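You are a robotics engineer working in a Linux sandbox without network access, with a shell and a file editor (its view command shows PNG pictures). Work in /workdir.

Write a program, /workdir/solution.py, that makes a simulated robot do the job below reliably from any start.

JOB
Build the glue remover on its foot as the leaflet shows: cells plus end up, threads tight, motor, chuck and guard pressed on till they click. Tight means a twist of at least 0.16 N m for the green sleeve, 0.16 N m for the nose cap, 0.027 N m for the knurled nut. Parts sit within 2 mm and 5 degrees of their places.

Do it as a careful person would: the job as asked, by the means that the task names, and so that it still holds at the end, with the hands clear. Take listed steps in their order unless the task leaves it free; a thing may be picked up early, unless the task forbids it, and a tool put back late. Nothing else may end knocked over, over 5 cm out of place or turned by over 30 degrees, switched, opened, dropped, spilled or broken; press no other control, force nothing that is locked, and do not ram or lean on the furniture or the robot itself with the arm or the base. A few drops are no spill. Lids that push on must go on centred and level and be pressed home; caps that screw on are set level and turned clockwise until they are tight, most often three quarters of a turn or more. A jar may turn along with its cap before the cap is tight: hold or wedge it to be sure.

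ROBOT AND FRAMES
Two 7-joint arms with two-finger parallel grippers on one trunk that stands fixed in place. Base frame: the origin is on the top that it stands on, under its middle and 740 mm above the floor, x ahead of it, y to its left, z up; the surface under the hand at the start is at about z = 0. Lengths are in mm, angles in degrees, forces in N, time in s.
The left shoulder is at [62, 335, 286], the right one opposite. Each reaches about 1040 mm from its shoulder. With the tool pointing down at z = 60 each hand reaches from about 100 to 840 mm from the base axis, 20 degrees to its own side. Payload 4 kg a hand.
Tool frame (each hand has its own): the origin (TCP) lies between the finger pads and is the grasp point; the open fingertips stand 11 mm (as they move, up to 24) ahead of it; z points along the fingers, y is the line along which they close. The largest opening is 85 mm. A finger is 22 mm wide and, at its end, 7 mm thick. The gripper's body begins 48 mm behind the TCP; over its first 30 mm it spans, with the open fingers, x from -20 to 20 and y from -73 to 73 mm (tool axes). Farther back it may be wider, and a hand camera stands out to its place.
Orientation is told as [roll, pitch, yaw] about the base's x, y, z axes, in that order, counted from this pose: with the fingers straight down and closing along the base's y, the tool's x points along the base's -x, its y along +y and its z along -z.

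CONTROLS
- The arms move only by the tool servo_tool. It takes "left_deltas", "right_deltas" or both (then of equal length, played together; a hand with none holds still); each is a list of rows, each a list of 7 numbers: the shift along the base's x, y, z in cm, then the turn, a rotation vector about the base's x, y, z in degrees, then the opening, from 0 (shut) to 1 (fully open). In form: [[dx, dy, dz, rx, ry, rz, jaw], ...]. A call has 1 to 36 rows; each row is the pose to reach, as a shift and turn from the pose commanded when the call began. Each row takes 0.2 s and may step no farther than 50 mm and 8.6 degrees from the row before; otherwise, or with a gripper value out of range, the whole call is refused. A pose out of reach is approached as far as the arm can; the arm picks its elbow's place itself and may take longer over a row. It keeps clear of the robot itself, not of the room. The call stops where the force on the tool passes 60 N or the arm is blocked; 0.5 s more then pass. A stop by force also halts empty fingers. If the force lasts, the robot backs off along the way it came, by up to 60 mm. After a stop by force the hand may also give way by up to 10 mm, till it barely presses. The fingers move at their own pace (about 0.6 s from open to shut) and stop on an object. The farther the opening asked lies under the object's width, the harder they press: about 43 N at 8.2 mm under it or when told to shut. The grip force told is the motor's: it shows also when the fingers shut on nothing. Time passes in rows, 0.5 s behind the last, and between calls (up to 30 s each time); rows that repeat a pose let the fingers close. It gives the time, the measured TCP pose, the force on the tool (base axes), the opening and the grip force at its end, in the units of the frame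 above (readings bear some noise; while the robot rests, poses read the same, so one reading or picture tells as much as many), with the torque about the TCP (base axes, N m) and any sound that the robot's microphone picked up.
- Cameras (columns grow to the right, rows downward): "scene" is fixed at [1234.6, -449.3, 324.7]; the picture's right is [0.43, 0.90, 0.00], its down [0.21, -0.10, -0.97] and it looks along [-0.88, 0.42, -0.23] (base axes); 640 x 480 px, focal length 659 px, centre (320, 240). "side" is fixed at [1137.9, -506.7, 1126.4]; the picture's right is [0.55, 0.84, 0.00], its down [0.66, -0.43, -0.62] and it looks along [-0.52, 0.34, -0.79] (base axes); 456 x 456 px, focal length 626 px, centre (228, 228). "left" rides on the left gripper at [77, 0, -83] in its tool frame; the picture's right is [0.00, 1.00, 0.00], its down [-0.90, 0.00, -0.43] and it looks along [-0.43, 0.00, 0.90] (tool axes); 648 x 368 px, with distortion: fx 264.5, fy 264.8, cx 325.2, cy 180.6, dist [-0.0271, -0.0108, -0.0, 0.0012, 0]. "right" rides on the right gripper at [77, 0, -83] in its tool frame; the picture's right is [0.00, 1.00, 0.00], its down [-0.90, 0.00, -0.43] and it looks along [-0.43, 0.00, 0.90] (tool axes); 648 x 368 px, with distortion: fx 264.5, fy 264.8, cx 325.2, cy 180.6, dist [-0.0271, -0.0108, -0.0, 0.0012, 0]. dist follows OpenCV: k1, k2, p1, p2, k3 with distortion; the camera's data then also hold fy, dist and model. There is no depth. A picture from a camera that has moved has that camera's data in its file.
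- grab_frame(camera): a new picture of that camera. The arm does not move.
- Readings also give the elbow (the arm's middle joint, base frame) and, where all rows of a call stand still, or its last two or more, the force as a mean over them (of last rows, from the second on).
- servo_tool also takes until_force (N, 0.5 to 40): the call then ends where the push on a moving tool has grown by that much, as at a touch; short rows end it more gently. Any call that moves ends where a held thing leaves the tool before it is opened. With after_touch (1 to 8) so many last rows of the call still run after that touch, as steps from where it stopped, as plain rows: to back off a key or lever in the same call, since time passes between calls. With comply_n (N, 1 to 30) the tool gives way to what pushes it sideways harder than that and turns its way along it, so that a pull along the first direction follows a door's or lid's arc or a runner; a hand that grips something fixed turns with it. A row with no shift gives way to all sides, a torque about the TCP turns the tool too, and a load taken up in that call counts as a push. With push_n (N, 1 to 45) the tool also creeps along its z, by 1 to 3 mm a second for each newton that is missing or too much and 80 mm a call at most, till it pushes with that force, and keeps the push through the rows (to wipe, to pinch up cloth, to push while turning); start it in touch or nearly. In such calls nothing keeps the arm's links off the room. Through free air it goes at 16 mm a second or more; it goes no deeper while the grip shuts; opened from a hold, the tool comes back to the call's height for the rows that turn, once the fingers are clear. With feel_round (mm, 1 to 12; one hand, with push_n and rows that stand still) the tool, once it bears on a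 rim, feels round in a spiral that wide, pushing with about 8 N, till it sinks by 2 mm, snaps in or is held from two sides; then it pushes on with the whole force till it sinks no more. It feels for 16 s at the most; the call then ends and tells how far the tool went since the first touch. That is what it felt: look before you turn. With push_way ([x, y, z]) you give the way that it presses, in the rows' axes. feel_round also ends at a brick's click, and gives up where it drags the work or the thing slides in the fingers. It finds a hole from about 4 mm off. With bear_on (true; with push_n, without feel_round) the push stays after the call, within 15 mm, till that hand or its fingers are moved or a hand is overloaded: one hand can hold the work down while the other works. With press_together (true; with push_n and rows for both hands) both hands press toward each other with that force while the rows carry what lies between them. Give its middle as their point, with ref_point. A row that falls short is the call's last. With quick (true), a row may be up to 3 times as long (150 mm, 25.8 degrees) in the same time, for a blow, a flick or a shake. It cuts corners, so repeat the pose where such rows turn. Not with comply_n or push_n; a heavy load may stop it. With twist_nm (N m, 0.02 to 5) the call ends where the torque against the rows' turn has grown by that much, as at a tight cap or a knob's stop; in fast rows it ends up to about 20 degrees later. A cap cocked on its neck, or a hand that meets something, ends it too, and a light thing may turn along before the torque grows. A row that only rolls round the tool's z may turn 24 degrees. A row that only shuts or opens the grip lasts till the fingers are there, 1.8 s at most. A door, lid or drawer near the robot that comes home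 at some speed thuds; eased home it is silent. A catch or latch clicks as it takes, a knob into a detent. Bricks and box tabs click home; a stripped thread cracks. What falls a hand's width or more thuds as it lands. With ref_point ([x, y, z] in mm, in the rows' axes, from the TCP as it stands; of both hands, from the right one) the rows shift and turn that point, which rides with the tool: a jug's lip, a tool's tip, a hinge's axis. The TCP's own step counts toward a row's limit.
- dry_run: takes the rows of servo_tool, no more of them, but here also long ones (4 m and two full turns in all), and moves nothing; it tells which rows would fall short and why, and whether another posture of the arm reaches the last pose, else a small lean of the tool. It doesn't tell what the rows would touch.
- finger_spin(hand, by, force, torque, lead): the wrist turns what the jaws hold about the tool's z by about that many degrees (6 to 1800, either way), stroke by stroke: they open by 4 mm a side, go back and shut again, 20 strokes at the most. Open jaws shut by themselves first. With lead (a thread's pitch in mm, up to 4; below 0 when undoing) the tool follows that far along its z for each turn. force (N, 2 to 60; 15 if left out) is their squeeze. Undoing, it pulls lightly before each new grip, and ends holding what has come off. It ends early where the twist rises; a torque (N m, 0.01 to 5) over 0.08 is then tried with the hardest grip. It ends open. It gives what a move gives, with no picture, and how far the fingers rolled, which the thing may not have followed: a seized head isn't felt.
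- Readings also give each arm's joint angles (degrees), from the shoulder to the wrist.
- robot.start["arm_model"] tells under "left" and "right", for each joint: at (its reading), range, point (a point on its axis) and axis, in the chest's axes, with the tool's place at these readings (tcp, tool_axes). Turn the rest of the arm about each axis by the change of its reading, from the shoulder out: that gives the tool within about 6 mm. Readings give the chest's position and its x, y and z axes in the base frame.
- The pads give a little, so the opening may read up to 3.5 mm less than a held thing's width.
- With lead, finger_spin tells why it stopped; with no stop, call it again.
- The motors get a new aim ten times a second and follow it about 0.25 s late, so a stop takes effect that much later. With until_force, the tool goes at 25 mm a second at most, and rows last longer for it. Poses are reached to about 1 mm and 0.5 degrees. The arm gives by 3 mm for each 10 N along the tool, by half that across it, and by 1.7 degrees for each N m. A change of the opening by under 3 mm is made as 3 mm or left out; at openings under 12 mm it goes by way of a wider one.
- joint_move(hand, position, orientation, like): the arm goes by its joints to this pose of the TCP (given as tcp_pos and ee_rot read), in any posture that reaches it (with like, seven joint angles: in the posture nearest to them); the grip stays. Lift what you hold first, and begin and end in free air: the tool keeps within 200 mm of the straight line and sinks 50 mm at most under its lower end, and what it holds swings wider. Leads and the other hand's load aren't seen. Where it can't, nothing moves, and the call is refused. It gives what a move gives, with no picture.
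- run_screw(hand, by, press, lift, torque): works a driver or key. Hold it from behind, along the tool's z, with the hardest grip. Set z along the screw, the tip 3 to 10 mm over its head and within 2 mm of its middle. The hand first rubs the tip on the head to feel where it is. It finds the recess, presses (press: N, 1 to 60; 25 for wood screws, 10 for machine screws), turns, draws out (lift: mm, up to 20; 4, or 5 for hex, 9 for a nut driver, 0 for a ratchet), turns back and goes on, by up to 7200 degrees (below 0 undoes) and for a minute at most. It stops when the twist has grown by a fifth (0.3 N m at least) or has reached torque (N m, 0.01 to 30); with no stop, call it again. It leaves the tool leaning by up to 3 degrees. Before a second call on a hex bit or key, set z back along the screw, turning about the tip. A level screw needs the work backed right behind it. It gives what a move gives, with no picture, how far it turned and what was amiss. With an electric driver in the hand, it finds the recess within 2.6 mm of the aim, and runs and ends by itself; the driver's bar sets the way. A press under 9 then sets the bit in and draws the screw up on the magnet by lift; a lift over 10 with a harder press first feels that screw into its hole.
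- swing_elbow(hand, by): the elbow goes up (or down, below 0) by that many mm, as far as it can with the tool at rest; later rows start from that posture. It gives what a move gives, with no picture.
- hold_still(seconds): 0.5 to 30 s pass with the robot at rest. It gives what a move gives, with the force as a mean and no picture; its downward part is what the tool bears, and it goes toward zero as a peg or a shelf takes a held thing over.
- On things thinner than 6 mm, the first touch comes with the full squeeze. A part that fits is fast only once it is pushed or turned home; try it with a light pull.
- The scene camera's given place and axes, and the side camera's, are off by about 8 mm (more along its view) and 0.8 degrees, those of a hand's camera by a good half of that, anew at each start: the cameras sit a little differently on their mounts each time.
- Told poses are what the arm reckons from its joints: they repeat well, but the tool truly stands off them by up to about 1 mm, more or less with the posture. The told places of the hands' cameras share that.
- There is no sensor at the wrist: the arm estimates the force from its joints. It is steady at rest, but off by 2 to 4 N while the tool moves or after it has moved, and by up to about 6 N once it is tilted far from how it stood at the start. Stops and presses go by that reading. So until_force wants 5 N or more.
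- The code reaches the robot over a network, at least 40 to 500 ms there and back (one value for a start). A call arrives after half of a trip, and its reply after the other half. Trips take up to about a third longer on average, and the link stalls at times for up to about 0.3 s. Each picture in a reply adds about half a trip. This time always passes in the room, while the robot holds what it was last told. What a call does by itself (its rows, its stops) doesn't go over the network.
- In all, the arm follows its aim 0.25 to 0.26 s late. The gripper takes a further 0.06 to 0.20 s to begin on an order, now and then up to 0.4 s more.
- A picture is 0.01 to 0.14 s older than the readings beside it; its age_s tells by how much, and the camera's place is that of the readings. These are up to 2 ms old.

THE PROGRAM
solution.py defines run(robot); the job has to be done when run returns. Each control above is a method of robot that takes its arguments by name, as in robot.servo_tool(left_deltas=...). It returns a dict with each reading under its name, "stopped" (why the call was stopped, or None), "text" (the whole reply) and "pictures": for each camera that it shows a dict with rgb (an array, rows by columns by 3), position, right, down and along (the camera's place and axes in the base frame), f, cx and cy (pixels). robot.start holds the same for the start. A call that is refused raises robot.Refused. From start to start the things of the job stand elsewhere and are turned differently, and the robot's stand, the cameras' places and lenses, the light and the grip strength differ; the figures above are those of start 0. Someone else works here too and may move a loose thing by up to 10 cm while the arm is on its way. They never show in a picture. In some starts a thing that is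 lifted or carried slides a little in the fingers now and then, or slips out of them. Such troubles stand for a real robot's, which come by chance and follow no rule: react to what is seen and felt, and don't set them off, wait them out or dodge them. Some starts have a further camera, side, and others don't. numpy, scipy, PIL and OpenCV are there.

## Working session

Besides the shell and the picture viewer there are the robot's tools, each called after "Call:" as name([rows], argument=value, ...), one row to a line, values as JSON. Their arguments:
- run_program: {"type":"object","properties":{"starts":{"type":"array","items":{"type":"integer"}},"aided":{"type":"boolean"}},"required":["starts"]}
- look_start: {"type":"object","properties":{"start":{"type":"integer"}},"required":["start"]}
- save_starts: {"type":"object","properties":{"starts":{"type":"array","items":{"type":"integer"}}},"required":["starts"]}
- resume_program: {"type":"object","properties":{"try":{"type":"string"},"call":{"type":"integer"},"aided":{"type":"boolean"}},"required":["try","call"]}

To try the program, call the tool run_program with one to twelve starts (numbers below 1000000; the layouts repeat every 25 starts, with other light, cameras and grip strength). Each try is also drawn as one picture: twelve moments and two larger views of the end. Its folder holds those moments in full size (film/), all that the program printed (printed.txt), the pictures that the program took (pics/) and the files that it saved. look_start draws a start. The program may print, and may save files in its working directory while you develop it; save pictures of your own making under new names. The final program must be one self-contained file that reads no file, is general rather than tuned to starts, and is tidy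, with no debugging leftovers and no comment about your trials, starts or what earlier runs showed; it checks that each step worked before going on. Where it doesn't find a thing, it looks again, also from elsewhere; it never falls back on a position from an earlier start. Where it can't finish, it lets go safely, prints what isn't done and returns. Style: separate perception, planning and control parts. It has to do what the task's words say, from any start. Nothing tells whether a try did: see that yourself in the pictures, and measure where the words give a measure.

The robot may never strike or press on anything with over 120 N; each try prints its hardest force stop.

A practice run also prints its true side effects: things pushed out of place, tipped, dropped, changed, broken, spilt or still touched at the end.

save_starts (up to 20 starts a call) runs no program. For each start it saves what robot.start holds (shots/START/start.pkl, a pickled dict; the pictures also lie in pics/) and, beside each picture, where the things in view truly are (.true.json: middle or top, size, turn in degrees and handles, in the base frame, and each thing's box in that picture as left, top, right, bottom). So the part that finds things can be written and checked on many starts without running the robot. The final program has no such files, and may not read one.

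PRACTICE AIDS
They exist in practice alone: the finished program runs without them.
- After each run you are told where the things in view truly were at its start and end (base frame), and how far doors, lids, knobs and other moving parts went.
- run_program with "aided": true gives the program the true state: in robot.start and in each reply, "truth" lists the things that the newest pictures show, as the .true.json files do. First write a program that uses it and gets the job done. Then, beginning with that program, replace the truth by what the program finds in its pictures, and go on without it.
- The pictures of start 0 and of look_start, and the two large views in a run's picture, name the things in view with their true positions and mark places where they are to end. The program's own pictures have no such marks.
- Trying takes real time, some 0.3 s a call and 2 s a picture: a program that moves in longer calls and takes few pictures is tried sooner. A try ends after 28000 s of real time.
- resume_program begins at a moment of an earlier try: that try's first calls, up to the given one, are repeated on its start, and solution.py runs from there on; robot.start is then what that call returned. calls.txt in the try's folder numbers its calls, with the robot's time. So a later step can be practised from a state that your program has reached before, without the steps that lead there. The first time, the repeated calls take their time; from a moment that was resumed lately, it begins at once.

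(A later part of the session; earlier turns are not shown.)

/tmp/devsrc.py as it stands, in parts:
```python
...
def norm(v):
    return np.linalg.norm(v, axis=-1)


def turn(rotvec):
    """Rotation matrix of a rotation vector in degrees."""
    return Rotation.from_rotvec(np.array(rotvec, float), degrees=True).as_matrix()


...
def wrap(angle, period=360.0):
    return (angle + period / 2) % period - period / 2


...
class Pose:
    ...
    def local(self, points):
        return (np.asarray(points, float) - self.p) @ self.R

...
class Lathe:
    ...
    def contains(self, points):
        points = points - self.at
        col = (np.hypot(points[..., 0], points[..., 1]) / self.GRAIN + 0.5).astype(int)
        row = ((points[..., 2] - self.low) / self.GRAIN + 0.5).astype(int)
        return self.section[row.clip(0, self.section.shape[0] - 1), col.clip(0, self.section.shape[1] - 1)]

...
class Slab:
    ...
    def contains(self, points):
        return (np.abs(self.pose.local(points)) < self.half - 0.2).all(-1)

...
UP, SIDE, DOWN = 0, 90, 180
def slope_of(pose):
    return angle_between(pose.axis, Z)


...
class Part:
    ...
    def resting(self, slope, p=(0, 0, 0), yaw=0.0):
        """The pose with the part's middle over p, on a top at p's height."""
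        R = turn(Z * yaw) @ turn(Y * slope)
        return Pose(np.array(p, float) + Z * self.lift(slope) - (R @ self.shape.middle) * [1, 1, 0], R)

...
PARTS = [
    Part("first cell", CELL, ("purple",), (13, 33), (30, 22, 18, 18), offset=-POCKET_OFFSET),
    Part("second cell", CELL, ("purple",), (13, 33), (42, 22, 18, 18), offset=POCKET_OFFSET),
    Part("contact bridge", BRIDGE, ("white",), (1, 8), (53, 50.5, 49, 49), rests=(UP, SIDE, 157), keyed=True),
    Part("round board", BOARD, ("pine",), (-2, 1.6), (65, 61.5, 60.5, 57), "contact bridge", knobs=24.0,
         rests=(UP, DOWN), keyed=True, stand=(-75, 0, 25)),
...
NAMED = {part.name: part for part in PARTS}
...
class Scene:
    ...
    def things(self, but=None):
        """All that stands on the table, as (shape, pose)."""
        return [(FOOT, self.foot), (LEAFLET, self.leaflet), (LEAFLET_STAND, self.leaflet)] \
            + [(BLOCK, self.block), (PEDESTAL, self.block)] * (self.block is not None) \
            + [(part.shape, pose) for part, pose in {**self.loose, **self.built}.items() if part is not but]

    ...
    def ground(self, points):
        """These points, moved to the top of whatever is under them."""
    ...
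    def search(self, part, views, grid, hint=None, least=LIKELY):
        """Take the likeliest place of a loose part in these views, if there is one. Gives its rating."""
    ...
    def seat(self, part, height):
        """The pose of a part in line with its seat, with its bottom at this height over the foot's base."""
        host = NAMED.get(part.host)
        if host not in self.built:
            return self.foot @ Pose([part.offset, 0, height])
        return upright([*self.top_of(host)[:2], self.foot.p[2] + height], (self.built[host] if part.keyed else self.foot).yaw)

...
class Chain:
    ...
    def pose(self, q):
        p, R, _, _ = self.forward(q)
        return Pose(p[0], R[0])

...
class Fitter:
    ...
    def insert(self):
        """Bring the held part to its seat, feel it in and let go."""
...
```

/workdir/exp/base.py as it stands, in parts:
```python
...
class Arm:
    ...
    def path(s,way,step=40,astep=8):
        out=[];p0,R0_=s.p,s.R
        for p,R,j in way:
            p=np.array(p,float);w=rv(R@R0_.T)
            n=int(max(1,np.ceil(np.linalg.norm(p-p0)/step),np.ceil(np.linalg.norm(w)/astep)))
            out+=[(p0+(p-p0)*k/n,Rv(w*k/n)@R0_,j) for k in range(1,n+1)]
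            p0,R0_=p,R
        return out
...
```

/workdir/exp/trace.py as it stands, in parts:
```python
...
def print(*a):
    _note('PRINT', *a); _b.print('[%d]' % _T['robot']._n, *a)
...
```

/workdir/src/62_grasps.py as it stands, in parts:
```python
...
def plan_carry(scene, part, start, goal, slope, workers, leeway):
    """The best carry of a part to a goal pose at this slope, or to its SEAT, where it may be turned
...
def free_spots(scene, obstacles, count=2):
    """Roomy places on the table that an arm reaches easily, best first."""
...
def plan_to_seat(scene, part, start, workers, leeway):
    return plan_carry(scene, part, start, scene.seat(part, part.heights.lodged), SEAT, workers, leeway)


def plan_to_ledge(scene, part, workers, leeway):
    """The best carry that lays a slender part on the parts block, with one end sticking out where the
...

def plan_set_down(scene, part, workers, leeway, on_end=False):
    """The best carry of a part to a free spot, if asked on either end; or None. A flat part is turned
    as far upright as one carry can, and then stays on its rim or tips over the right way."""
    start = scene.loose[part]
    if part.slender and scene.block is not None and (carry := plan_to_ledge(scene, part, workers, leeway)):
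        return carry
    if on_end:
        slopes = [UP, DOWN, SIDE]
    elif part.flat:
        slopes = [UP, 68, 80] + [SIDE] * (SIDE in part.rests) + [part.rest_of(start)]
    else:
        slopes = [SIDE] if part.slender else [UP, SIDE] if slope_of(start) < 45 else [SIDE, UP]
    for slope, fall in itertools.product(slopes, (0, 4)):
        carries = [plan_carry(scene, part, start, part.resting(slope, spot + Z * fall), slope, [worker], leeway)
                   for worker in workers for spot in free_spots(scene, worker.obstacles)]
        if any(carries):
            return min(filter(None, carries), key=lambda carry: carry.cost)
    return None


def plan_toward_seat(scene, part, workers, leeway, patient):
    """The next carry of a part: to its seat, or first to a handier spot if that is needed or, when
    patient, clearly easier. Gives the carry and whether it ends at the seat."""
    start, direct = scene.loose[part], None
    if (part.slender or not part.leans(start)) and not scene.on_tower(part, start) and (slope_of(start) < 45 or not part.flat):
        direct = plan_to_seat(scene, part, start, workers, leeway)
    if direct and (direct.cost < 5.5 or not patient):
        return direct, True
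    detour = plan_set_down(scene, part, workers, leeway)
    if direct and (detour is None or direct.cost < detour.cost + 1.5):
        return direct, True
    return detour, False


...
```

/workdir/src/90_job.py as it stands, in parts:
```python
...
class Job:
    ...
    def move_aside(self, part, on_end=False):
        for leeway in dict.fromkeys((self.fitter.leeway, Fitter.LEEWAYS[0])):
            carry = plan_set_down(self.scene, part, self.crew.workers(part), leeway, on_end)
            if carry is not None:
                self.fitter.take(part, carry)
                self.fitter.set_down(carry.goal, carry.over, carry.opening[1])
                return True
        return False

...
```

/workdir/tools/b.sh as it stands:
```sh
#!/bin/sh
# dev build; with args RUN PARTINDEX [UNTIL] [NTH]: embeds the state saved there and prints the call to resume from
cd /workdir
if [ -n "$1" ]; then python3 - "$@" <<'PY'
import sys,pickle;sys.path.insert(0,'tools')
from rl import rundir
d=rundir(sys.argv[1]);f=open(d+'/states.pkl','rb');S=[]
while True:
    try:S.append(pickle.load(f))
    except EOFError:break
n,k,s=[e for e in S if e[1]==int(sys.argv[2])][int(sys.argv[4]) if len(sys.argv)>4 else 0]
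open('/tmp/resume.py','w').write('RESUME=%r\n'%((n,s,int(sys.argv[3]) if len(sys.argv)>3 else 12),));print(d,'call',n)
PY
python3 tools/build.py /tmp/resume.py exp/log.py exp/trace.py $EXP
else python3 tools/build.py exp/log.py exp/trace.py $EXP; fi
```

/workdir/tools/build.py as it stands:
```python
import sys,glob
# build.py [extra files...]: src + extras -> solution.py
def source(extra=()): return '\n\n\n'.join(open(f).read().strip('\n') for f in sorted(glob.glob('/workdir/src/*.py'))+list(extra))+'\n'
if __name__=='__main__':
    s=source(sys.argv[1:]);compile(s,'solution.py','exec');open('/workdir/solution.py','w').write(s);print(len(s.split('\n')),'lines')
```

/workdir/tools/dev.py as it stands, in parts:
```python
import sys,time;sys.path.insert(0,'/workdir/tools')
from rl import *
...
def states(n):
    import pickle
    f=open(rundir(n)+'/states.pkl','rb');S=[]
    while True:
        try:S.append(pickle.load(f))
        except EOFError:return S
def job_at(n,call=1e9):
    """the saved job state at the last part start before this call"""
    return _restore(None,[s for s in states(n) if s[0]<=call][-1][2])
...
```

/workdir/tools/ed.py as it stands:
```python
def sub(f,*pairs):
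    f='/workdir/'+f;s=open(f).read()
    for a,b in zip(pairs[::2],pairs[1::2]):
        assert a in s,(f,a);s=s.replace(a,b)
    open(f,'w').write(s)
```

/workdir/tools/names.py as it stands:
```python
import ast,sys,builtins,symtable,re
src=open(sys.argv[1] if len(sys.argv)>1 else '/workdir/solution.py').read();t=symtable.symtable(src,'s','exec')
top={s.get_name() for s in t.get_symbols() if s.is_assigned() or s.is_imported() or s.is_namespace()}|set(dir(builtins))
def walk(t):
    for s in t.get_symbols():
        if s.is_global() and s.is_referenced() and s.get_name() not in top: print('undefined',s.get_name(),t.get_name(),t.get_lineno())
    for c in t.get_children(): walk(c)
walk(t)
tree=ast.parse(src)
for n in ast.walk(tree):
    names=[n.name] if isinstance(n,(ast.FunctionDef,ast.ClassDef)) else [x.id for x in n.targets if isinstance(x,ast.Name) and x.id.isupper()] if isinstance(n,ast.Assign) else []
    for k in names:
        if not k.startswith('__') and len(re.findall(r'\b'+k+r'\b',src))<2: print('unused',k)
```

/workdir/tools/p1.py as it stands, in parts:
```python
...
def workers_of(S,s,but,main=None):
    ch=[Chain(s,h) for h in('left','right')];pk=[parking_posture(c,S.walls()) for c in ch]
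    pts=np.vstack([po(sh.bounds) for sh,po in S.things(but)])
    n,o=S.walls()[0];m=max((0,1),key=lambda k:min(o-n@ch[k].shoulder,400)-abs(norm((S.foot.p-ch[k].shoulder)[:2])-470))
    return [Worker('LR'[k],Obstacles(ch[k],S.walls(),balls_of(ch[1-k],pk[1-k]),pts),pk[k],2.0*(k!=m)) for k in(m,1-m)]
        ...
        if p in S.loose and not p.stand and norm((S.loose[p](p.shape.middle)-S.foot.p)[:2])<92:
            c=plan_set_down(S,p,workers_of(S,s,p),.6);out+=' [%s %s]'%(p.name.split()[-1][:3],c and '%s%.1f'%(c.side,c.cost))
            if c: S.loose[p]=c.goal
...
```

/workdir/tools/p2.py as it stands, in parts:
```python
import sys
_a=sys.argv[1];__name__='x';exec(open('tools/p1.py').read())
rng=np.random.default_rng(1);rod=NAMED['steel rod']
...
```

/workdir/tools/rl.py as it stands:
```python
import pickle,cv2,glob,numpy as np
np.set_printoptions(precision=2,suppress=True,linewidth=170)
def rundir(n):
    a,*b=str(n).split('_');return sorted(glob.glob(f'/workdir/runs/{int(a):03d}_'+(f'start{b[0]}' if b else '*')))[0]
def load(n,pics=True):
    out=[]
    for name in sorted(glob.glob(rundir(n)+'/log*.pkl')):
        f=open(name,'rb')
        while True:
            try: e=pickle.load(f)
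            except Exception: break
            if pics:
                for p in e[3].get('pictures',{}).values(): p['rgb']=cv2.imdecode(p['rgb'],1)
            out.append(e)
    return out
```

```bash
cd /workdir && python3 - <<'EOF'
import sys;sys.path.insert(0,'/workdir/tools')
from ed import sub
sub('src/62_grasps.py',
'''def plan_set_down(scene, part, workers, leeway, on_end=False):
    """The best carry of a part to a free spot, if asked on either end; or None. A flat part is turned
    as far upright as one carry can, and then stays on its rim or tips over the right way."""
    start = scene.loose[part]
    if part.slender and scene.block is not None and (carry := plan_to_ledge(scene, part, workers, leeway)):
        return carry
''','''def set_downs(scene, part, workers, leeway, on_end=False):
    """The carries of a part to a free spot, if asked on either end; best first. A flat part is turned
    as far upright as one carry can, and then stays on its rim or tips over the right way."""
    start = scene.loose[part]
    if part.slender and scene.block is not None and (carry := plan_to_ledge(scene, part, workers, leeway)):
        yield carry
''',
'''    for slope, fall in itertools.product(slopes, (0, 4)):
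        carries = [plan_carry(scene, part, start, part.resting(slope, spot + Z * fall), slope, [worker], leeway)
                   for worker in workers for spot in free_spots(scene, worker.obstacles)]
        if any(carries):
            return min(filter(None, carries), key=lambda carry: carry.cost)
    return None
''','''    for slope in slopes:
        spots = [(spot, worker) for worker in workers for spot in free_spots(scene, worker.obstacles)
                 if norm(spot - start(part.shape.middle)) > 50 or abs(slope - slope_of(start)) > 4]
        for fall in (0, 4):
            carries = [plan_carry(scene, part, start, part.resting(slope, spot + Z * fall), slope, [worker], leeway)
                       for spot, worker in spots]
            if any(carries):
                yield from sorted(filter(None, carries), key=lambda carry: carry.cost)
                break
''',
'''    detour = plan_set_down(scene, part, workers, leeway)
    if direct and (detour is None or direct.cost < detour.cost + 1.5):
        return direct, True
    return detour, False
''','''    first = None
    for detour in set_downs(scene, part, workers, leeway):
        if direct and direct.cost < detour.cost + 1.5:
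            break
        if part.flat or part.slender or plan_to_seat(scene, part, detour.goal, workers, leeway):
            return detour, False
        first = first or detour
    return (direct, True) if direct else (first, False)
''',
'''    """The next carry of a part: to its seat, or first to a handier spot if that is needed or, when
    patient, clearly easier. Gives the carry and whether it ends at the seat."""''',
'''    """The next carry of a part: to its seat, or first to a spot from which it can go there, if that is
    needed or, when patient, clearly easier. Gives the carry and whether it ends at the seat."""''')
sub('src/90_job.py','''            carry = plan_set_down(self.scene, part, self.crew.workers(part), leeway, on_end)
''','''            carry = next(set_downs(self.scene, part, self.crew.workers(part), leeway, on_end), None)
''')
sub('tools/p1.py',"c=plan_set_down(S,p,workers_of(S,s,p),.6)","c=next(set_downs(S,p,workers_of(S,s,p),.6),None)")
EOF
grep -n "plan_set_down" -r src exp tools | head; cat > /tmp/q1.py <<'EOF'
exec(open('tools/dev.py').read())
for call in (439,575):
    J=job_at('61_149',call);S=J.scene;p=NAMED['brass chuck']
    if call==439: S.loose[p]=p.resting(SIDE,[244.3-10,-196.8-6.7,.3],-146.3)
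    print(S.loose[p])
    for k in range(3):
        t=time.time();c,fin=plan_toward_seat(S,p,J.crew.workers(p),.6,k==0)
        print(fin,c.side,round(c.cost,2),c.goal,np.round(c.goal.axis,2),round(time.time()-t,1))
        if fin:break
        S.loose[p]=c.goal
EOF
OMP_NUM_THREADS=1 python3 /tmp/q1.py
```

```text
(244.3, -196.8, 6.0)
False right 2.57 (196.2, 134.1, 6.0) [-0.87  0.5   0.  ] 5.7
True right 3.87 (316.2, 151.1, 115.3) [0. 0. 1.] 0.4
(195.5, 293.8, 6.0)
False right 2.49 (196.2, 134.1, 6.0) [-0.87  0.5   0.  ] 20.4
True right 4.0 (316.2, 151.1, 115.3) [0. 0. 1.] 0.6
```

```bash
cd /workdir; (OMP_NUM_THREADS=1 python3 tools/p1.py "range(0,25,2)" > /tmp/pa.txt 2>&1 &) ; OMP_NUM_THREADS=1 python3 tools/p1.py "range(1,25,2)" > /tmp/pb.txt 2>&1; sleep 20; cat /tmp/pa.txt /tmp/pb.txt | sort -n | sed -E 's/ cel [^ ]+//g; s/ bri [^ ]+//; s/ boa [^ ]+//; s/ cup [^ ]+//' | cut -c1-230
```

```text
 0 [mot R1.9] mot R78:2.8 sle R90:4.4 cap R0:1.4 chu R90:1.9>R90:3.6 rod R0:1.2 nut R0:2.1 gua R90f:4.1 53
 1 mot R45:2.7 sle R90:3.6 cap R0:2.3 chu R90:4.0 rod R18:1.2 nut R0:2.2 gua R78:3.1 9
 2 [gua R1.9] mot R90:4.0 sle R66:3.1 cap R0:1.4 chu R90:4.5 rod R18:1.3 nut R18:3.3 gua R56:2.4 22
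 3 mot L56:2.7 sle L56:2.6 cap L0:1.8 chu L90:3.9 rod L0:0.7 nut L0:3.4 gua L56:2.4 18
 4 [chu R1.9] mot R45:2.5 sle R56:3.0 cap R0:1.4 chu R90:4.0 rod R0:0.5 nut R18:3.3 gua R56:2.9 21
 5 [mot R1.7] mot R56:2.7 sle R56:2.8 cap R0:1.8 chu R90:4.2 rod R18:1.8 nut R18:3.2 gua R105:4.6 34
 6 [cap R1.3] [gua R0.6] mot R56:2.5 sle R105:1.6>R56:3.1 cap R0:1.4 chu R105e:4.4>R90:3.8 rod R18:1.1 nut R0:2.1 gua R56:2.4 42
 7 [gua R3.4] mot R45:2.7 sle R56:3.3 cap R18:2.6 chu L90e:7.4>R90:4.1 rod R18:1.4 nut R0:2.2 gua R56:2.6 25
 8 [chu R1.2] [gua R1.2] mot R66:2.9 sle L56:4.6 cap R0:1.5 chu R90:4.1 rod R0:0.8 nut R0:2.1 gua R78:3.4 29
 9 [chu L3.6] [gua L0.7] mot R105:3.8>L56:2.7 sle L78:3.5 cap L0:1.6 chu L90:3.9 rod L0:0.7 nut L0:2.4 gua L56:2.3 43
10 mot R66:3.1 sle R66:3.3 cap R0:2.2 chu R90e:5.5>R90:4.2 rod R18:1.1 nut R0:2.1 gua R56:2.7 38
11 [mot R2.7] [nut R1.5] mot R66:3.3 sle R56:2.6 cap R0:1.4 chu R114f:4.0>R90:4.1 rod R0:0.8 nut R0:2.2 gua R90:4.1 44
12 [mot R0.7] mot R45:2.7 sle R56:2.7 cap R0:1.4 chu R90e:3.4>R90:4.1 rod R0:1.0 nut R35:3.3 gua R66:2.8 18
13 [chu R0.6] [nut R2.5] mot R78:3.5 sle R56:2.6 cap R0:1.6 chu R90:3.7 rod R18:1.3 nut R0:2.2 gua L90:3.1>R78:3.4 54
14 [nut R1.3] mot R45:2.6 sle R78:3.8 cap R0:1.4 chu R90f:4.5 rod R18:1.1 nut R0:2.2 gua R66:2.6 15
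15 [mot L2.7] [nut L3.8] mot L66:2.8 sle L45:4.1 cap L0:1.6 chu L90:3.9 rod L0:0.6 nut L90:4.1 gua L56:2.6 40
16 mot R78:3.1 sle R56:2.9 cap R18:2.6 chu R90e:6.0>R90:3.9 rod R18:1.0 nut R0:2.4 gua R78:3.6 62
17 [nut R1.9] mot R66:2.8 sle R56:3.3 cap R0:1.7 chu R90:3.9 rod R18:1.9 nut R0:2.1 gua R56:2.3 24
18 mot R66:3.0 sle R56:3.0 cap R0:1.5 chu L90:2.8>R90:4.1 rod R0:0.8 nut R0:2.1 gua R56:2.5 30
19 [mot R0.5] [cap R1.1] [chu R3.8] mot R66:3.0 sle R56:2.7 cap R0:1.5 chu R90:4.0 rod R0:0.5 nut R0:2.5 gua R90f:4.1 35
20 mot R45:2.7 sle R78:3.3 cap R0:1.4 chu R124f:4.5>R90:4.0 rod R18:1.0 nut R0:2.2 gua R56:3.2 27
21 [mot R2.7] mot R56:2.5 sle R56:2.8 cap R0:1.6 chu R90:4.5 rod R0:0.7 nut R0:2.1 gua R56:2.5 19
23 [nut R1.6] mot R45:2.6 sle R56:2.8 cap R0:1.8 chu R78:4.6 rod R18:1.1 nut R0:2.1 gua R56:2.8 15
```

```bash
cd /workdir && cat /tmp/pa.txt | tail -2 | cut -c1-250; python3 - <<'EOF'
import glob,re
for d in sorted(glob.glob('runs/061_start*')+glob.glob('runs/059_start*')):
    out=d[5:];cur=None
    for l in open(d+'/trace.txt'):
        m=re.search(r'> screw\((.*)\)',l)
        if m: out+=' | '+m.group(1).split()[-1]+':'
        m=re.search(r'= spin\(.*-> \(([-\d.]+), (True|False)\) tcp\(([-\d., ]+)\)',l)
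        if m: out+=' %d%s'%(float(m.group(1)),'T' if m.group(2)=='True' else '')
    print(out)
EOF
```

```text
20 cel R0:0.6 cel R0:0.9 bri R0:1.3 boa R0:1.9 cup R0:1.5 mot R45:2.7 sle R78:3.3 cap R0:1.4 chu R124f:4.5>R90:4.0 rod R18:1.0 nut R0:2.2 gua R56:3.2 27
22 cel L0:1.0 cel R35:5.1 bri L0:1.9 boa L0:2.0 cup L35:3.4 mot L56:2.5 sle L90:4.0 cap L0:1.9 chu L66:3.4>L90:3.6 rod L0:0.6 nut L0:2.3 gua L90:3.7 25
059_start136 | sleeve: 540 501T 1T | cap: 540 540 2T 1T | nut: 540 540 540 540 230 0
059_start137 | sleeve: 540 540 1T 1T | cap: 540 540 2T 1T | nut: 540 540 53T 2T
059_start138 | sleeve: 540 503T 2T | cap: 540 540 2T 2T | nut: 540 540 49T 2T
059_start139 | sleeve: 540 503T 2T | cap: 540 540 2T 2T | nut: 540 540 19T 8T
059_start140 | sleeve: 540 501T 2T | cap: 540 540 2T 1T | nut: 540 540 48T 2T
059_start141 | sleeve: 540 503T 2T | cap: 540 540 1T 2T | nut: 540 540 76T 2T
059_start142 | sleeve: 540 540 1T 1T | cap: 540 540 2T 2T | nut: 540 540 37T 2T
059_start143 | sleeve: 540 540 1T 2T | cap: 540 540 2T 2T | nut: 540 540 34T 9T
059_start144 | sleeve: 540 540 2T 1T | cap: 540 540 1T 2T | nut: 540 540 34T 2T
059_start145 | sleeve: 540 503T 1T | cap: 540 503T 2T | nut: 540 540 44T 2T
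059_start146 | sleeve: 540 504T 2T | cap: 540 540 1T 1T | nut: 540 540 12T 2T
059_start147 | sleeve: 540 540 1T 1T | cap: 540 540 2T 2T | nut: 540 540 49T 2T
061_start148 | sleeve: 540 503T 1T | cap: 540 503T 2T | nut: 540 540 35T 2T
061_start149 | sleeve: 540 540 2T 1T | cap: 540 540 1T 2T | nut: 540 540 59T 2T
061_start150 | sleeve: 540 504T 1T | cap: 540 540 2T 2T | nut: 540 540 66T 2T
061_start151 | sleeve: 540 540 1T 1T | cap: 540 540 2T 1T | nut: 540 540 39T 2T
061_start152 | sleeve: 540 503T 1T | cap: 540 500T 2T | nut: 540 540 34T 18T
061_start153 | sleeve: 540 540 1T 1T | cap: 540 540 1T 1T | nut: 540 540 34T 2T
061_start154 | sleeve: 540 502T 2T | cap: 540 540 1T 1T | nut: 540 540 19T 2T
061_start155 | sleeve: 540 540 2T 1T | cap: 540 540 1T 2T | nut: 540 540 35T 2T
061_start156 | sleeve: 540 540 1T 1T | cap: 540 540 1T 2T | nut: 540 540 35T 2T
061_start157 | sleeve: 540 502T 2T | cap: 540 540 2T 2T | nut: 540 540 41T 3T
061_start158 | sleeve: 540 503T 1T | cap: 540 540 2T 2T | nut: 540 540 49T 2T
061_start159 | sleeve: 540 501T 1T | cap: 540 540 2T 2T | nut: 540 540 33T 2T
```

```bash
cd /workdir && cat src/50_kinematics.py; grep -n "def fingertip" -A22 src/*.py | head -60; cat exp/chaos.py
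```

```text
# ======================================================================================
# Planning: the arms' kinematics and what they have to keep clear of
# ======================================================================================

def zyz_angles(R, branch):
    """Euler angles z, y, z of each matrix; the middle one has the sign of branch."""
    return np.degrees([np.arctan2(branch * R[:, 1, 2], branch * R[:, 0, 2]),
                       branch * np.arccos(R[:, 2, 2].clip(-1, 1)),
                       np.arctan2(branch * R[:, 2, 1], -branch * R[:, 2, 0])]).T


def stacked(poses):
    return np.array([pose.p for pose in poses]), np.array([pose.R for pose in poses])


class Chain:
    """Kinematics of one arm. All methods work on many postures at once."""

    HAND_BALLS = np.array([[0, 0, -260, 44], [0, 0, -210, 42], [0, 0, -160, 42], [0, 0, -115, 44], [0, 0, -80, 46],
                           [74, 0, -97, 32], [58, 22, -154, 34], [58, -22, -154, 34], [-42, 0, -92, 30],
                           [0, 52, -75, 30], [0, -52, -75, 30], [0, 54, -38, 28], [0, -54, -38, 28],
                           [0, 46, -2, 20], [0, -46, -2, 20], [0, 0, 5, 24]], float)
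    LINK_BALLS = [(1, 3, share, radius) for share, radius in ((0.2, 62), (0.4, 52), (0.6, 52), (0.8, 60), (1, 68))] \
        + [(3, 5, share, radius) for share, radius in ((0.25, 58), (0.5, 48), (0.75, 48), (1, 54))]

    def __init__(self, start, side):
        model = start["arm_model"][side]
        chest = Pose(start["chest position"], np.array(start["chest axes"]).T)
        self.at = np.array(model["at"], float)
        self.low, self.high = np.array(model["range"], float).T
        self.points, self.axes = chest(model["point"]), unit(np.array(model["axis"]) @ chest.R.T)
        self.tool = chest @ Pose(model["tcp"], Rotation.from_matrix(np.array(model["tool_axes"]).T).as_matrix())
        p, R, joints, axes = self.forward(np.zeros(7))
        self.straight_tool, self.sense = R[0], np.sign(axes[0, :, 1] + axes[0, :, 2])
        self.shoulder = np.array([*joints[0, 0, :2], joints[0, 1, 2]])
        self.upper, self.fore, self.hand = np.diff([*joints[0, [1, 3, 5], 2], p[0, 2]])
        self.base = np.array([[*self.shoulder[:2], z, r] for z, r in ((40, 54), (110, 54), (190, 56), (280, 66))])
        self.radii = np.array([ball[3] for ball in self.LINK_BALLS] + list(self.HAND_BALLS[:, 3]))

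    def forward(self, q):
        """The tool's place and axes, and a point on each joint and its axis."""
        q = np.atleast_2d(q)
        R, shift, joints, axes = np.tile(np.eye(3), (len(q), 1, 1)), np.zeros((len(q), 3)), [], []
        for j in range(7):
            joints.append(R @ self.points[j] + shift)
            axes.append(R @ self.axes[j])
            R = R @ turns_about(self.axes[j], q[:, j] - self.at[j])
            shift = joints[-1] - R @ self.points[j]
        return R @ self.tool.p + shift, R @ self.tool.R, np.stack(joints, 1), np.stack(axes, 1)

    def pose(self, q):
        p, R, _, _ = self.forward(q)
        return Pose(p[0], R[0])

    def balls(self, q):
        """Centres of the balls that cover the links and the hand."""
        p, R, joints, _ = self.forward(q)
        links = [joints[:, a] + share * (joints[:, b] - joints[:, a]) for a, b, share, _ in self.LINK_BALLS]
        return np.concatenate([np.stack(links, 1), p[:, None] + self.HAND_BALLS[:, :3] @ R.transpose(0, 2, 1)], 1)

    def solve(self, p, R, q, steps=6):
        """Move postures the least that brings the tool to the poses; also tells which got there."""
        q = np.array(np.atleast_2d(q), float)
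        for step in range(steps + 1):
            at, axes_at, joints, axes = self.forward(q)
            error = np.hstack([(p - at) / 300, Rotation.from_matrix(R @ axes_at.transpose(0, 2, 1)).as_rotvec()])
            if step < steps:
                J = np.concatenate([np.cross(axes, at[:, None] - joints) / 300, axes], 2)
                move = (J @ np.linalg.solve(J.transpose(0, 2, 1) @ J + 3e-4 * np.eye(6), error[..., None]))[..., 0]
                q += np.degrees(move * np.minimum(1, 0.35 / np.abs(move).max(1, keepdims=True).clip(1e-9)))
        return q, norm(error) < 1.0 / 300

    def slack(self, q):
        """Degrees from each posture to the nearest end of a joint; a stretched elbow is an end."""
        return np.minimum(np.minimum(q - self.low, self.high - q).min(-1), q[..., 3] - 14)

    def postures(self, poses, swivels=(0, -20, 20, -40, 40, -62, 62, -85, 85)):
        """All postures for these tool poses, as (index of the pose, joint angles)."""
        p, R = stacked(poses)
        line = p - R[:, :, 2] * self.hand - self.shoulder
        span = norm(line)
        near = np.flatnonzero((span < self.upper + self.fore - 3) & (span > 235))
        index, swivel = np.repeat(near, len(swivels)), np.radians(np.tile(swivels, len(near)))[:, None]
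        if not len(index):
            return index, np.zeros((0, 7))
        along, span = unit(line[index]), span[index, None]
        lift = np.arccos((self.upper ** 2 + span ** 2 - self.fore ** 2) / (2 * self.upper * span))
        up = unit(Z - along * along[:, 2:] + 1e-6)
        upper = along * np.cos(lift) + (up * np.cos(swivel) + np.cross(along, up) * np.sin(swivel)) * np.sin(lift)
        fore = unit(line[index] - upper * self.upper)
        hinge = unit(np.cross(upper, fore))
        shoulder = np.stack([np.cross(hinge, upper), hinge, upper], -1)
        elbow = np.degrees(np.arccos((upper * fore).sum(1).clip(-1, 1)))
        wrist = (shoulder @ turns_about(Y, elbow)).transpose(0, 2, 1) @ R[index] @ self.straight_tool.T
        q = np.vstack([np.c_[zyz_angles(shoulder, a), elbow, zyz_angles(wrist, b)] for a in (1, -1) for b in (1, -1)])
        index, q = np.tile(index, 4), q * self.sense
        keep = (self.slack(q) > -3) & (np.abs(q[:, 0]) < 135) & (np.abs(q[:, 2]) < 140)
        if not keep.any():
            return index[keep], q[keep]
        index = index[keep]
        q, reached = self.solve(p[index], R[index], q[keep], 3)
        keep = reached & (self.slack(q) > 2)
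        return index[keep], q[keep]

    def awkwardness(self, q):
        """A cost for postures: joints near their ends, a low elbow, a wrist bent the other way."""
        room = np.minimum(q - self.low, self.high - q)
        elbow = self.forward(q)[2][:, 3]
        return (np.maximum(0, 1 - room / [30, 20, 30, 18, 35, 20, 35]) ** 2).sum(1) * 2 \
            + np.maximum(0, 620 - elbow[:, 2]) / 400 + np.abs(q[:, 2]) / 200 + np.abs(q[:, 4]) / 300 \
            + 0.3 * (q[:, 5] < 0) + np.maximum(0, 35 - q[:, 3]) / 30


def hand_boxes(width, opening):
    """Boxes (lower and upper corners) round a hand whose fingers move between two widths."""
    tip, short, inner, outer = fingertip(width), fingertip(opening), width / 2, opening / 2
    half = [[[-11, inner, short - 38], [11, outer + 7.5, tip]],
            [[-7.5, inner + 6, short - 38], [7.5, outer + 14, tip - 7]],
            [[-20, inner - 4, short - 58], [20, outer + 34, tip - 35]],
            [[-23, 0, -98], [23, max(outer + 35, 69), -44]]]
    boxes = half + [[[a[0], -b[1], a[2]], [b[0], -a[1], b[2]]] for a, b in half]
    return np.array(boxes + [[[-44, -48, -310], [44, 48, -56]], [[30, -24, -127], [106, 24, -67]],
                             [[-65, -23, -120], [-30, 23, -64]], [[30, -52, -175], [95, 52, -133]]], float)


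def box_gap(boxes, points):
    """Distance from the nearest of the points to the nearest of the boxes."""
    if not len(points):
        return np.inf
    return float(norm(np.maximum(np.maximum(boxes[:, None, 0] - points, points - boxes[:, None, 1]), 0)).min())


def box_corners(boxes):
    return np.concatenate([boxes[:, pick, [0, 1, 2]] for pick in itertools.product((0, 1), repeat=3)])


class Obstacles:
    """The table, walls, the mast, the other arm and the things, as one arm has to avoid them."""

    MAST = np.array([[0, 0, 30, 56], [-15, 0, 105, 72]] + [[-25 - 13.5 * k, 0, 140 + 63 * k, 42] for k in range(13)])

    def __init__(self, chain, walls, other_balls, points):
        self.chain, self.walls, self.points = chain, walls, np.reshape(points, (-1, 3))
        self.fixed = np.vstack([self.MAST, other_balls])
        self.tree = cKDTree(self.points) if len(self.points) else None

    def arm_gap(self, q, with_hand=True, load=None):
        """Clearance of each posture. Without the hand, its nearness to table and things is left to
        hand_gap. load is a held thing, as a ball (x, y, z, r) in the tool frame."""
        chain, links = self.chain, len(self.chain.LINK_BALLS)
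        centres, radii = chain.balls(q), chain.radii
        if load is not None:
            p, R, _, _ = chain.forward(q)
            centres, radii = np.concatenate([centres, (p + R @ load[:3])[:, None]], 1), np.r_[radii, load[3]]
        gaps = (norm(centres[:, :, None] - self.fixed[:, :3]) - self.fixed[:, 3]).min(2) - radii
        for normal, offset in self.walls:
            gaps = np.minimum(gaps, offset - centres @ normal - radii)
        own = np.concatenate([np.broadcast_to(chain.base[:, :3], (len(centres), 4, 3)), centres[:, :3]], 1)
        own_gaps = (norm(centres[:, :, None] - own[:, None]) - np.r_[chain.base[:, 3], radii[:3]]).min(2) - radii
        gaps[:, links - 1:] = np.minimum(gaps, own_gaps)[:, links - 1:]
        count = len(radii) if with_hand else links + 2
        near = centres[:, :count, 2]
        if self.tree is not None:
            near = np.minimum(near, self.tree.query(centres[:, :count], distance_upper_bound=140)[0])
        gaps[:, :count] = np.minimum(gaps[:, :count], near - radii[:count])
        return gaps.min(1)

    def hand_gap(self, poses, boxes):
        """The least clearance, up to 5 mm, between the things and the hand's boxes at these tool poses."""
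        gap, corners = 5.0, box_corners(boxes)
        for pose in poses:
            if pose(corners)[:, 2].min() < MAT_TOP - 0.1:
                return 0.0
            local = pose.local(self.points[self.points[:, 2] > pose(corners)[:, 2].min() - 5])
            gap = min(gap, box_gap(boxes, local[((local > corners.min(0) - 5) & (local < corners.max(0) + 5)).all(1)]))
            if gap == 0:
                break
        return gap

    def route(self, start, goal, load=None):
        """Postures that lead from start to goal in straight, free joint moves, or None."""
        ends = self.arm_gap(np.array([start, goal]), load=load)

        def free(a, b):
            q = np.linspace(a, b, int(np.abs(b - a).max() / 2.5) + 2)
            needed = np.minimum(28.0, np.minimum(ends[0] - 3 + 0.6 * norm(q - start), ends[1] - 3 + 0.6 * norm(q - goal)))
            return bool((self.arm_gap(q, load=load) > needed).all())

        if free(start, goal):
            return [goal]
        random = np.random.default_rng(0)
        trees = [[[start]], [[goal]]]
        for spread in np.linspace(12, 70, 24):
            vias = start + random.uniform(0, 1, (60, 1)) * (goal - start) + random.normal(0, spread, (60, 7))
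            vias = vias[self.chain.slack(vias) > 3]
            vias = vias[self.arm_gap(vias, load=load) > 35] if len(vias) else vias
            for via in sorted(vias, key=lambda v: norm(v - start) + norm(v - goal))[:8]:
                joined = []
                for tree in trees:
                    paths = sorted(tree, key=lambda path: norm(path[-1] - via) + 40 * len(path))[:3]
                    path = next((path for path in paths if free(path[-1], via)), None)
                    joined.append(path)
                    if path:
                        tree.append(path + [via])
                if all(joined):
                    return joined[0][1:] + [via] + joined[1][::-1]
        return None
src/30_vision.py:5:def fingertip(width):
src/30_vision.py-6-    """How far the fingertips stand ahead of the TCP at this opening."""
src/30_vision.py-7-    return 24.3 - 57.3 + np.sqrt(57.3 ** 2 - (width / 2 - 5) ** 2)
src/30_vision.py-8-
src/30_vision.py-9-
src/30_vision.py-10-def finger_boxes(width):
src/30_vision.py-11-    """Lower and upper corners of boxes round the hand's +y half, in the tool frame."""
src/30_vision.py-12-    tip, inner = fingertip(width), width / 2
src/30_vision.py-13-    return np.array([[[-11.8, inner - 0.6, tip - 40], [11.8, inner + 14.5, tip + 1]],
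src/30_vision.py-14-                     [[-20, inner - 5, tip - 62], [20, inner + 34, tip - 35]],
src/30_vision.py-15-                     [[-24, -1, -110], [24, 76, -44]]])
src/30_vision.py-16-
src/30_vision.py-17-
src/30_vision.py-18-def tints_of(rgb):
src/30_vision.py-19-    """log(R/G), log(B/G) and the log of the brightness of each pixel."""
src/30_vision.py-20-    level = np.log(cv2.GaussianBlur(np.asarray(rgb, np.float32)[..., :3], (0, 0), 0.6) + 4)
src/30_vision.py-21-    return np.dstack([level[..., 0] - level[..., 1], level[..., 2] - level[..., 1], level.mean(2)])
src/30_vision.py-22-
src/30_vision.py-23-
src/30_vision.py-24-def mat_tint(rgb):
src/30_vision.py-25-    """The mat's tint, which tells the camera's colour cast and gain: the bluest that is common in a picture."""
src/30_vision.py-26-    pixels, peaks = tints_of(rgb)[::3, ::3].reshape(-1, 3), []
src/30_vision.py-27-    for seed in itertools.product((-0.36, -0.21, -0.06), (0.05, 0.2, 0.35)):
# practice only: lets parts fall, to exercise the recovery
_C = {'rng': None, 'count': {}}
_take = Fitter.take
def _chaos_take(f, part, carry):
    _take(f, part, carry)
    if 'truth' not in f.arm.robot.start: return
    if _C['rng'] is None: _C['rng'] = np.random.default_rng(int(abs(f.scene.foot.p[0]) * 10) + 7 * int(abs(f.scene.foot.p[1])) + globals().get('SEED', 0))
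    rng, n = _C['rng'], _C['count'].get(part, 0)
    if rng.random() > (0.42, 0.12, 0.0)[min(n, 2)]: return
    _C['count'][part] = n + 1
    a, u = f.arm, rng.random()
    mode = 'lift' if u < .35 else 'route' if u < .82 else 'over'
    if mode == 'route':
        route = f.crew.obstacles(a, parked=False).route(a.q, carry.over, f.load)
        if route is not None:
            way = [a.q, *route]; s = rng.uniform(.1, .95) * len(route); k = int(s)
            a.follow(way[1:k + 1] + [way[k] + (way[k + 1] - way[k]) * (s - k)])
    elif mode == 'over':
        f.crew.go([carry.over], f.load)
    _note('CHAOS', part.name, mode, _fmt(f.scene.foot.inv() @ a.pose @ f.held))
    d = np.r_[rng.normal(size=2), 0] * 6
    a.play([a.aim.shifted(d * k) for k in (1, 2, 3, 3)], min(carry.width + 7, 85)); a.grip(0)
    f._check_hold()
Fitter.take = _chaos_take
```

```bash
cd /workdir && cat > tools/nearmap.py <<'EOF'
# nearmap.py RUN_START PARTNAME SLOPE N: which resting poses round the tower have a plan
exec(open('tools/dev.py').read())
run,name,slope,N=sys.argv[1],sys.argv[2],int(sys.argv[3]),int(sys.argv[4])
p=NAMED[name];k=PARTS.index(p);call=[s[0] for s in states(run) if s[1]==k][0]
J=job_at(run,call);S=J.scene;rng=np.random.default_rng(1);res=[]
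W=J.crew.workers(p);T=W[0].obstacles
while len(res)<N:
    r,a,yaw=rng.uniform(26,95),rng.uniform(0,360),rng.uniform(0,360)
    c=S.foot(turn(Z*a)@X*r);pose=p.resting(slope,S.ground(c),yaw)
    pts=pose(p.shape.points)
    if T.tree.query(pts)[0].min()<1.0 and S.ground(c)[2]<1 or any(sh.contains(po.local(pts+Z*.6)).any() for sh,po in S.things(p)): continue
    S.loose[p]=pose;t=time.time()
    carry=next(set_downs(S,p,W,.6),None) or (None if p.slender else plan_to_seat(S,p,pose,W,.6))
    l=S.foot.local(c);res.append((r,carry is not None))
    print('%3.0f (%4.0f,%4.0f) z%2.0f rel%4.0f %s %.0fs'%(r,l[0],l[1],S.ground(c)[2],wrap(yaw-S.foot.yaw-a,180),'%.1f'%carry.cost if carry else '---',time.time()-t),flush=True)
print(name,sum(b for a,b in res),'/',N)
EOF
(OMP_NUM_THREADS=1 timeout 500 python3 tools/nearmap.py 61_155 "knurled nut" 90 24 > /tmp/pa.txt 2>&1 &); OMP_NUM_THREADS=1 timeout 500 python3 tools/nearmap.py 61_155 "steel rod" 90 36 > /tmp/pb.txt 2>&1; sort -n /tmp/pb.txt; sort -n /tmp/pa.txt
```

```text
steel rod 27 / 36
 28 (   1, -28) z14 rel -78 --- 10s
 28 ( -13, -25) z14 rel  88 --- 9s
 30 ( -19, -24) z14 rel  76 --- 38s
 33 ( -22, -25) z14 rel  89 --- 7s
 36 (  15, -33) z14 rel -49 3.9 26s
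 39 (  34,  19) z14 rel -82 --- 6s
 39 ( -30,  24) z14 rel -58 4.2 20s
 41 ( -26, -31) z14 rel  60 3.7 21s
 45 (  45,   2) z14 rel  50 6.5 7s
 50 ( -48, -13) z14 rel  55 3.6 6s
 51 ( -49,  16) z14 rel -29 7.0 18s
 55 ( -28, -47) z 0 rel -75 --- 9s
 60 (  14,  58) z 0 rel -29 6.4 6s
 61 ( -61,  -4) z 0 rel  87 --- 9s
 67 (  -4,  67) z 0 rel  29 2.8 8s
 74 (  32,  66) z 0 rel  78 3.1 5s
 74 (  51,  54) z 0 rel  89 6.6 6s
 76 (  39, -65) z 0 rel -19 2.3 6s
 76 ( -43, -63) z 0 rel -80 3.4 6s
 78 ( -64, -45) z 0 rel -65 --- 6s
 79 ( -78, -13) z 0 rel  44 4.3 8s
 80 (  29,  75) z 0 rel  40 2.8 5s
 80 ( -60, -52) z 0 rel -70 --- 8s
 83 (  62, -55) z 0 rel -81 4.0 6s
 83 (  77,  32) z 0 rel -85 3.3 5s
 83 ( -70,  45) z 0 rel  51 5.5 8s
 84 (  60,  60) z 0 rel  39 4.1 8s
 85 (  61, -60) z 0 rel  34 3.5 6s
 86 ( -58, -63) z 0 rel  64 2.7 6s
 88 ( -78,  41) z 0 rel  60 3.9 7s
 91 ( -35,  85) z 0 rel  40 2.7 8s
 92 (  54,  75) z 0 rel -61 4.2 6s
 92 ( -15, -91) z 0 rel -66 2.7 7s
 93 (  14, -92) z 0 rel   6 2.4 4s
 93 ( -75,  54) z 0 rel -38 3.5 8s
 95 (   4,  95) z 0 rel   5 3.6 6s
knurled nut 19 / 24
 33 ( -22, -25) z14 rel  89 --- 23s
 36 (  15, -33) z14 rel -49 --- 28s
 37 ( -26,  26) z14 rel -21 4.6 11s
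 39 (  34,  19) z14 rel -82 --- 22s
 41 ( -26, -31) z14 rel  60 --- 25s
 45 (  45,   2) z14 rel  50 4.5 23s
 45 ( -45,   4) z14 rel  -2 2.8 15s
 49 (  12, -47) z 0 rel   5 --- 29s
 50 ( -48, -13) z14 rel  55 3.7 23s
 67 (  -4,  67) z 0 rel  29 2.2 11s
 74 (  32,  66) z 0 rel  78 3.2 15s
 76 (  39, -65) z 0 rel -19 1.2 7s
 76 ( -43, -63) z 0 rel -80 4.6 14s
 80 (  29,  75) z 0 rel  40 1.5 6s
 80 ( -60, -52) z 0 rel -70 4.4 8s
 83 (  62, -55) z 0 rel -81 5.2 8s
 83 (  77,  32) z 0 rel -85 4.8 9s
 83 ( -70,  45) z 0 rel  51 2.5 7s
 85 (  61, -60) z 0 rel  34 1.4 6s
 86 ( -58, -63) z 0 rel  64 1.0 4s
 88 ( -78,  41) z 0 rel  60 2.0 5s
 91 ( -35,  85) z 0 rel  40 1.3 5s
 92 (  54,  75) z 0 rel -61 1.5 7s
 92 ( -15, -91) z 0 rel -66 1.4 3s
```

```bash
cd /workdir; EXP=exp/chaos.py tools/b.sh && python3 tools/names.py
```

```text
3037 lines
undefined RESUMES run 2996
undefined experiment lambda 3006
```

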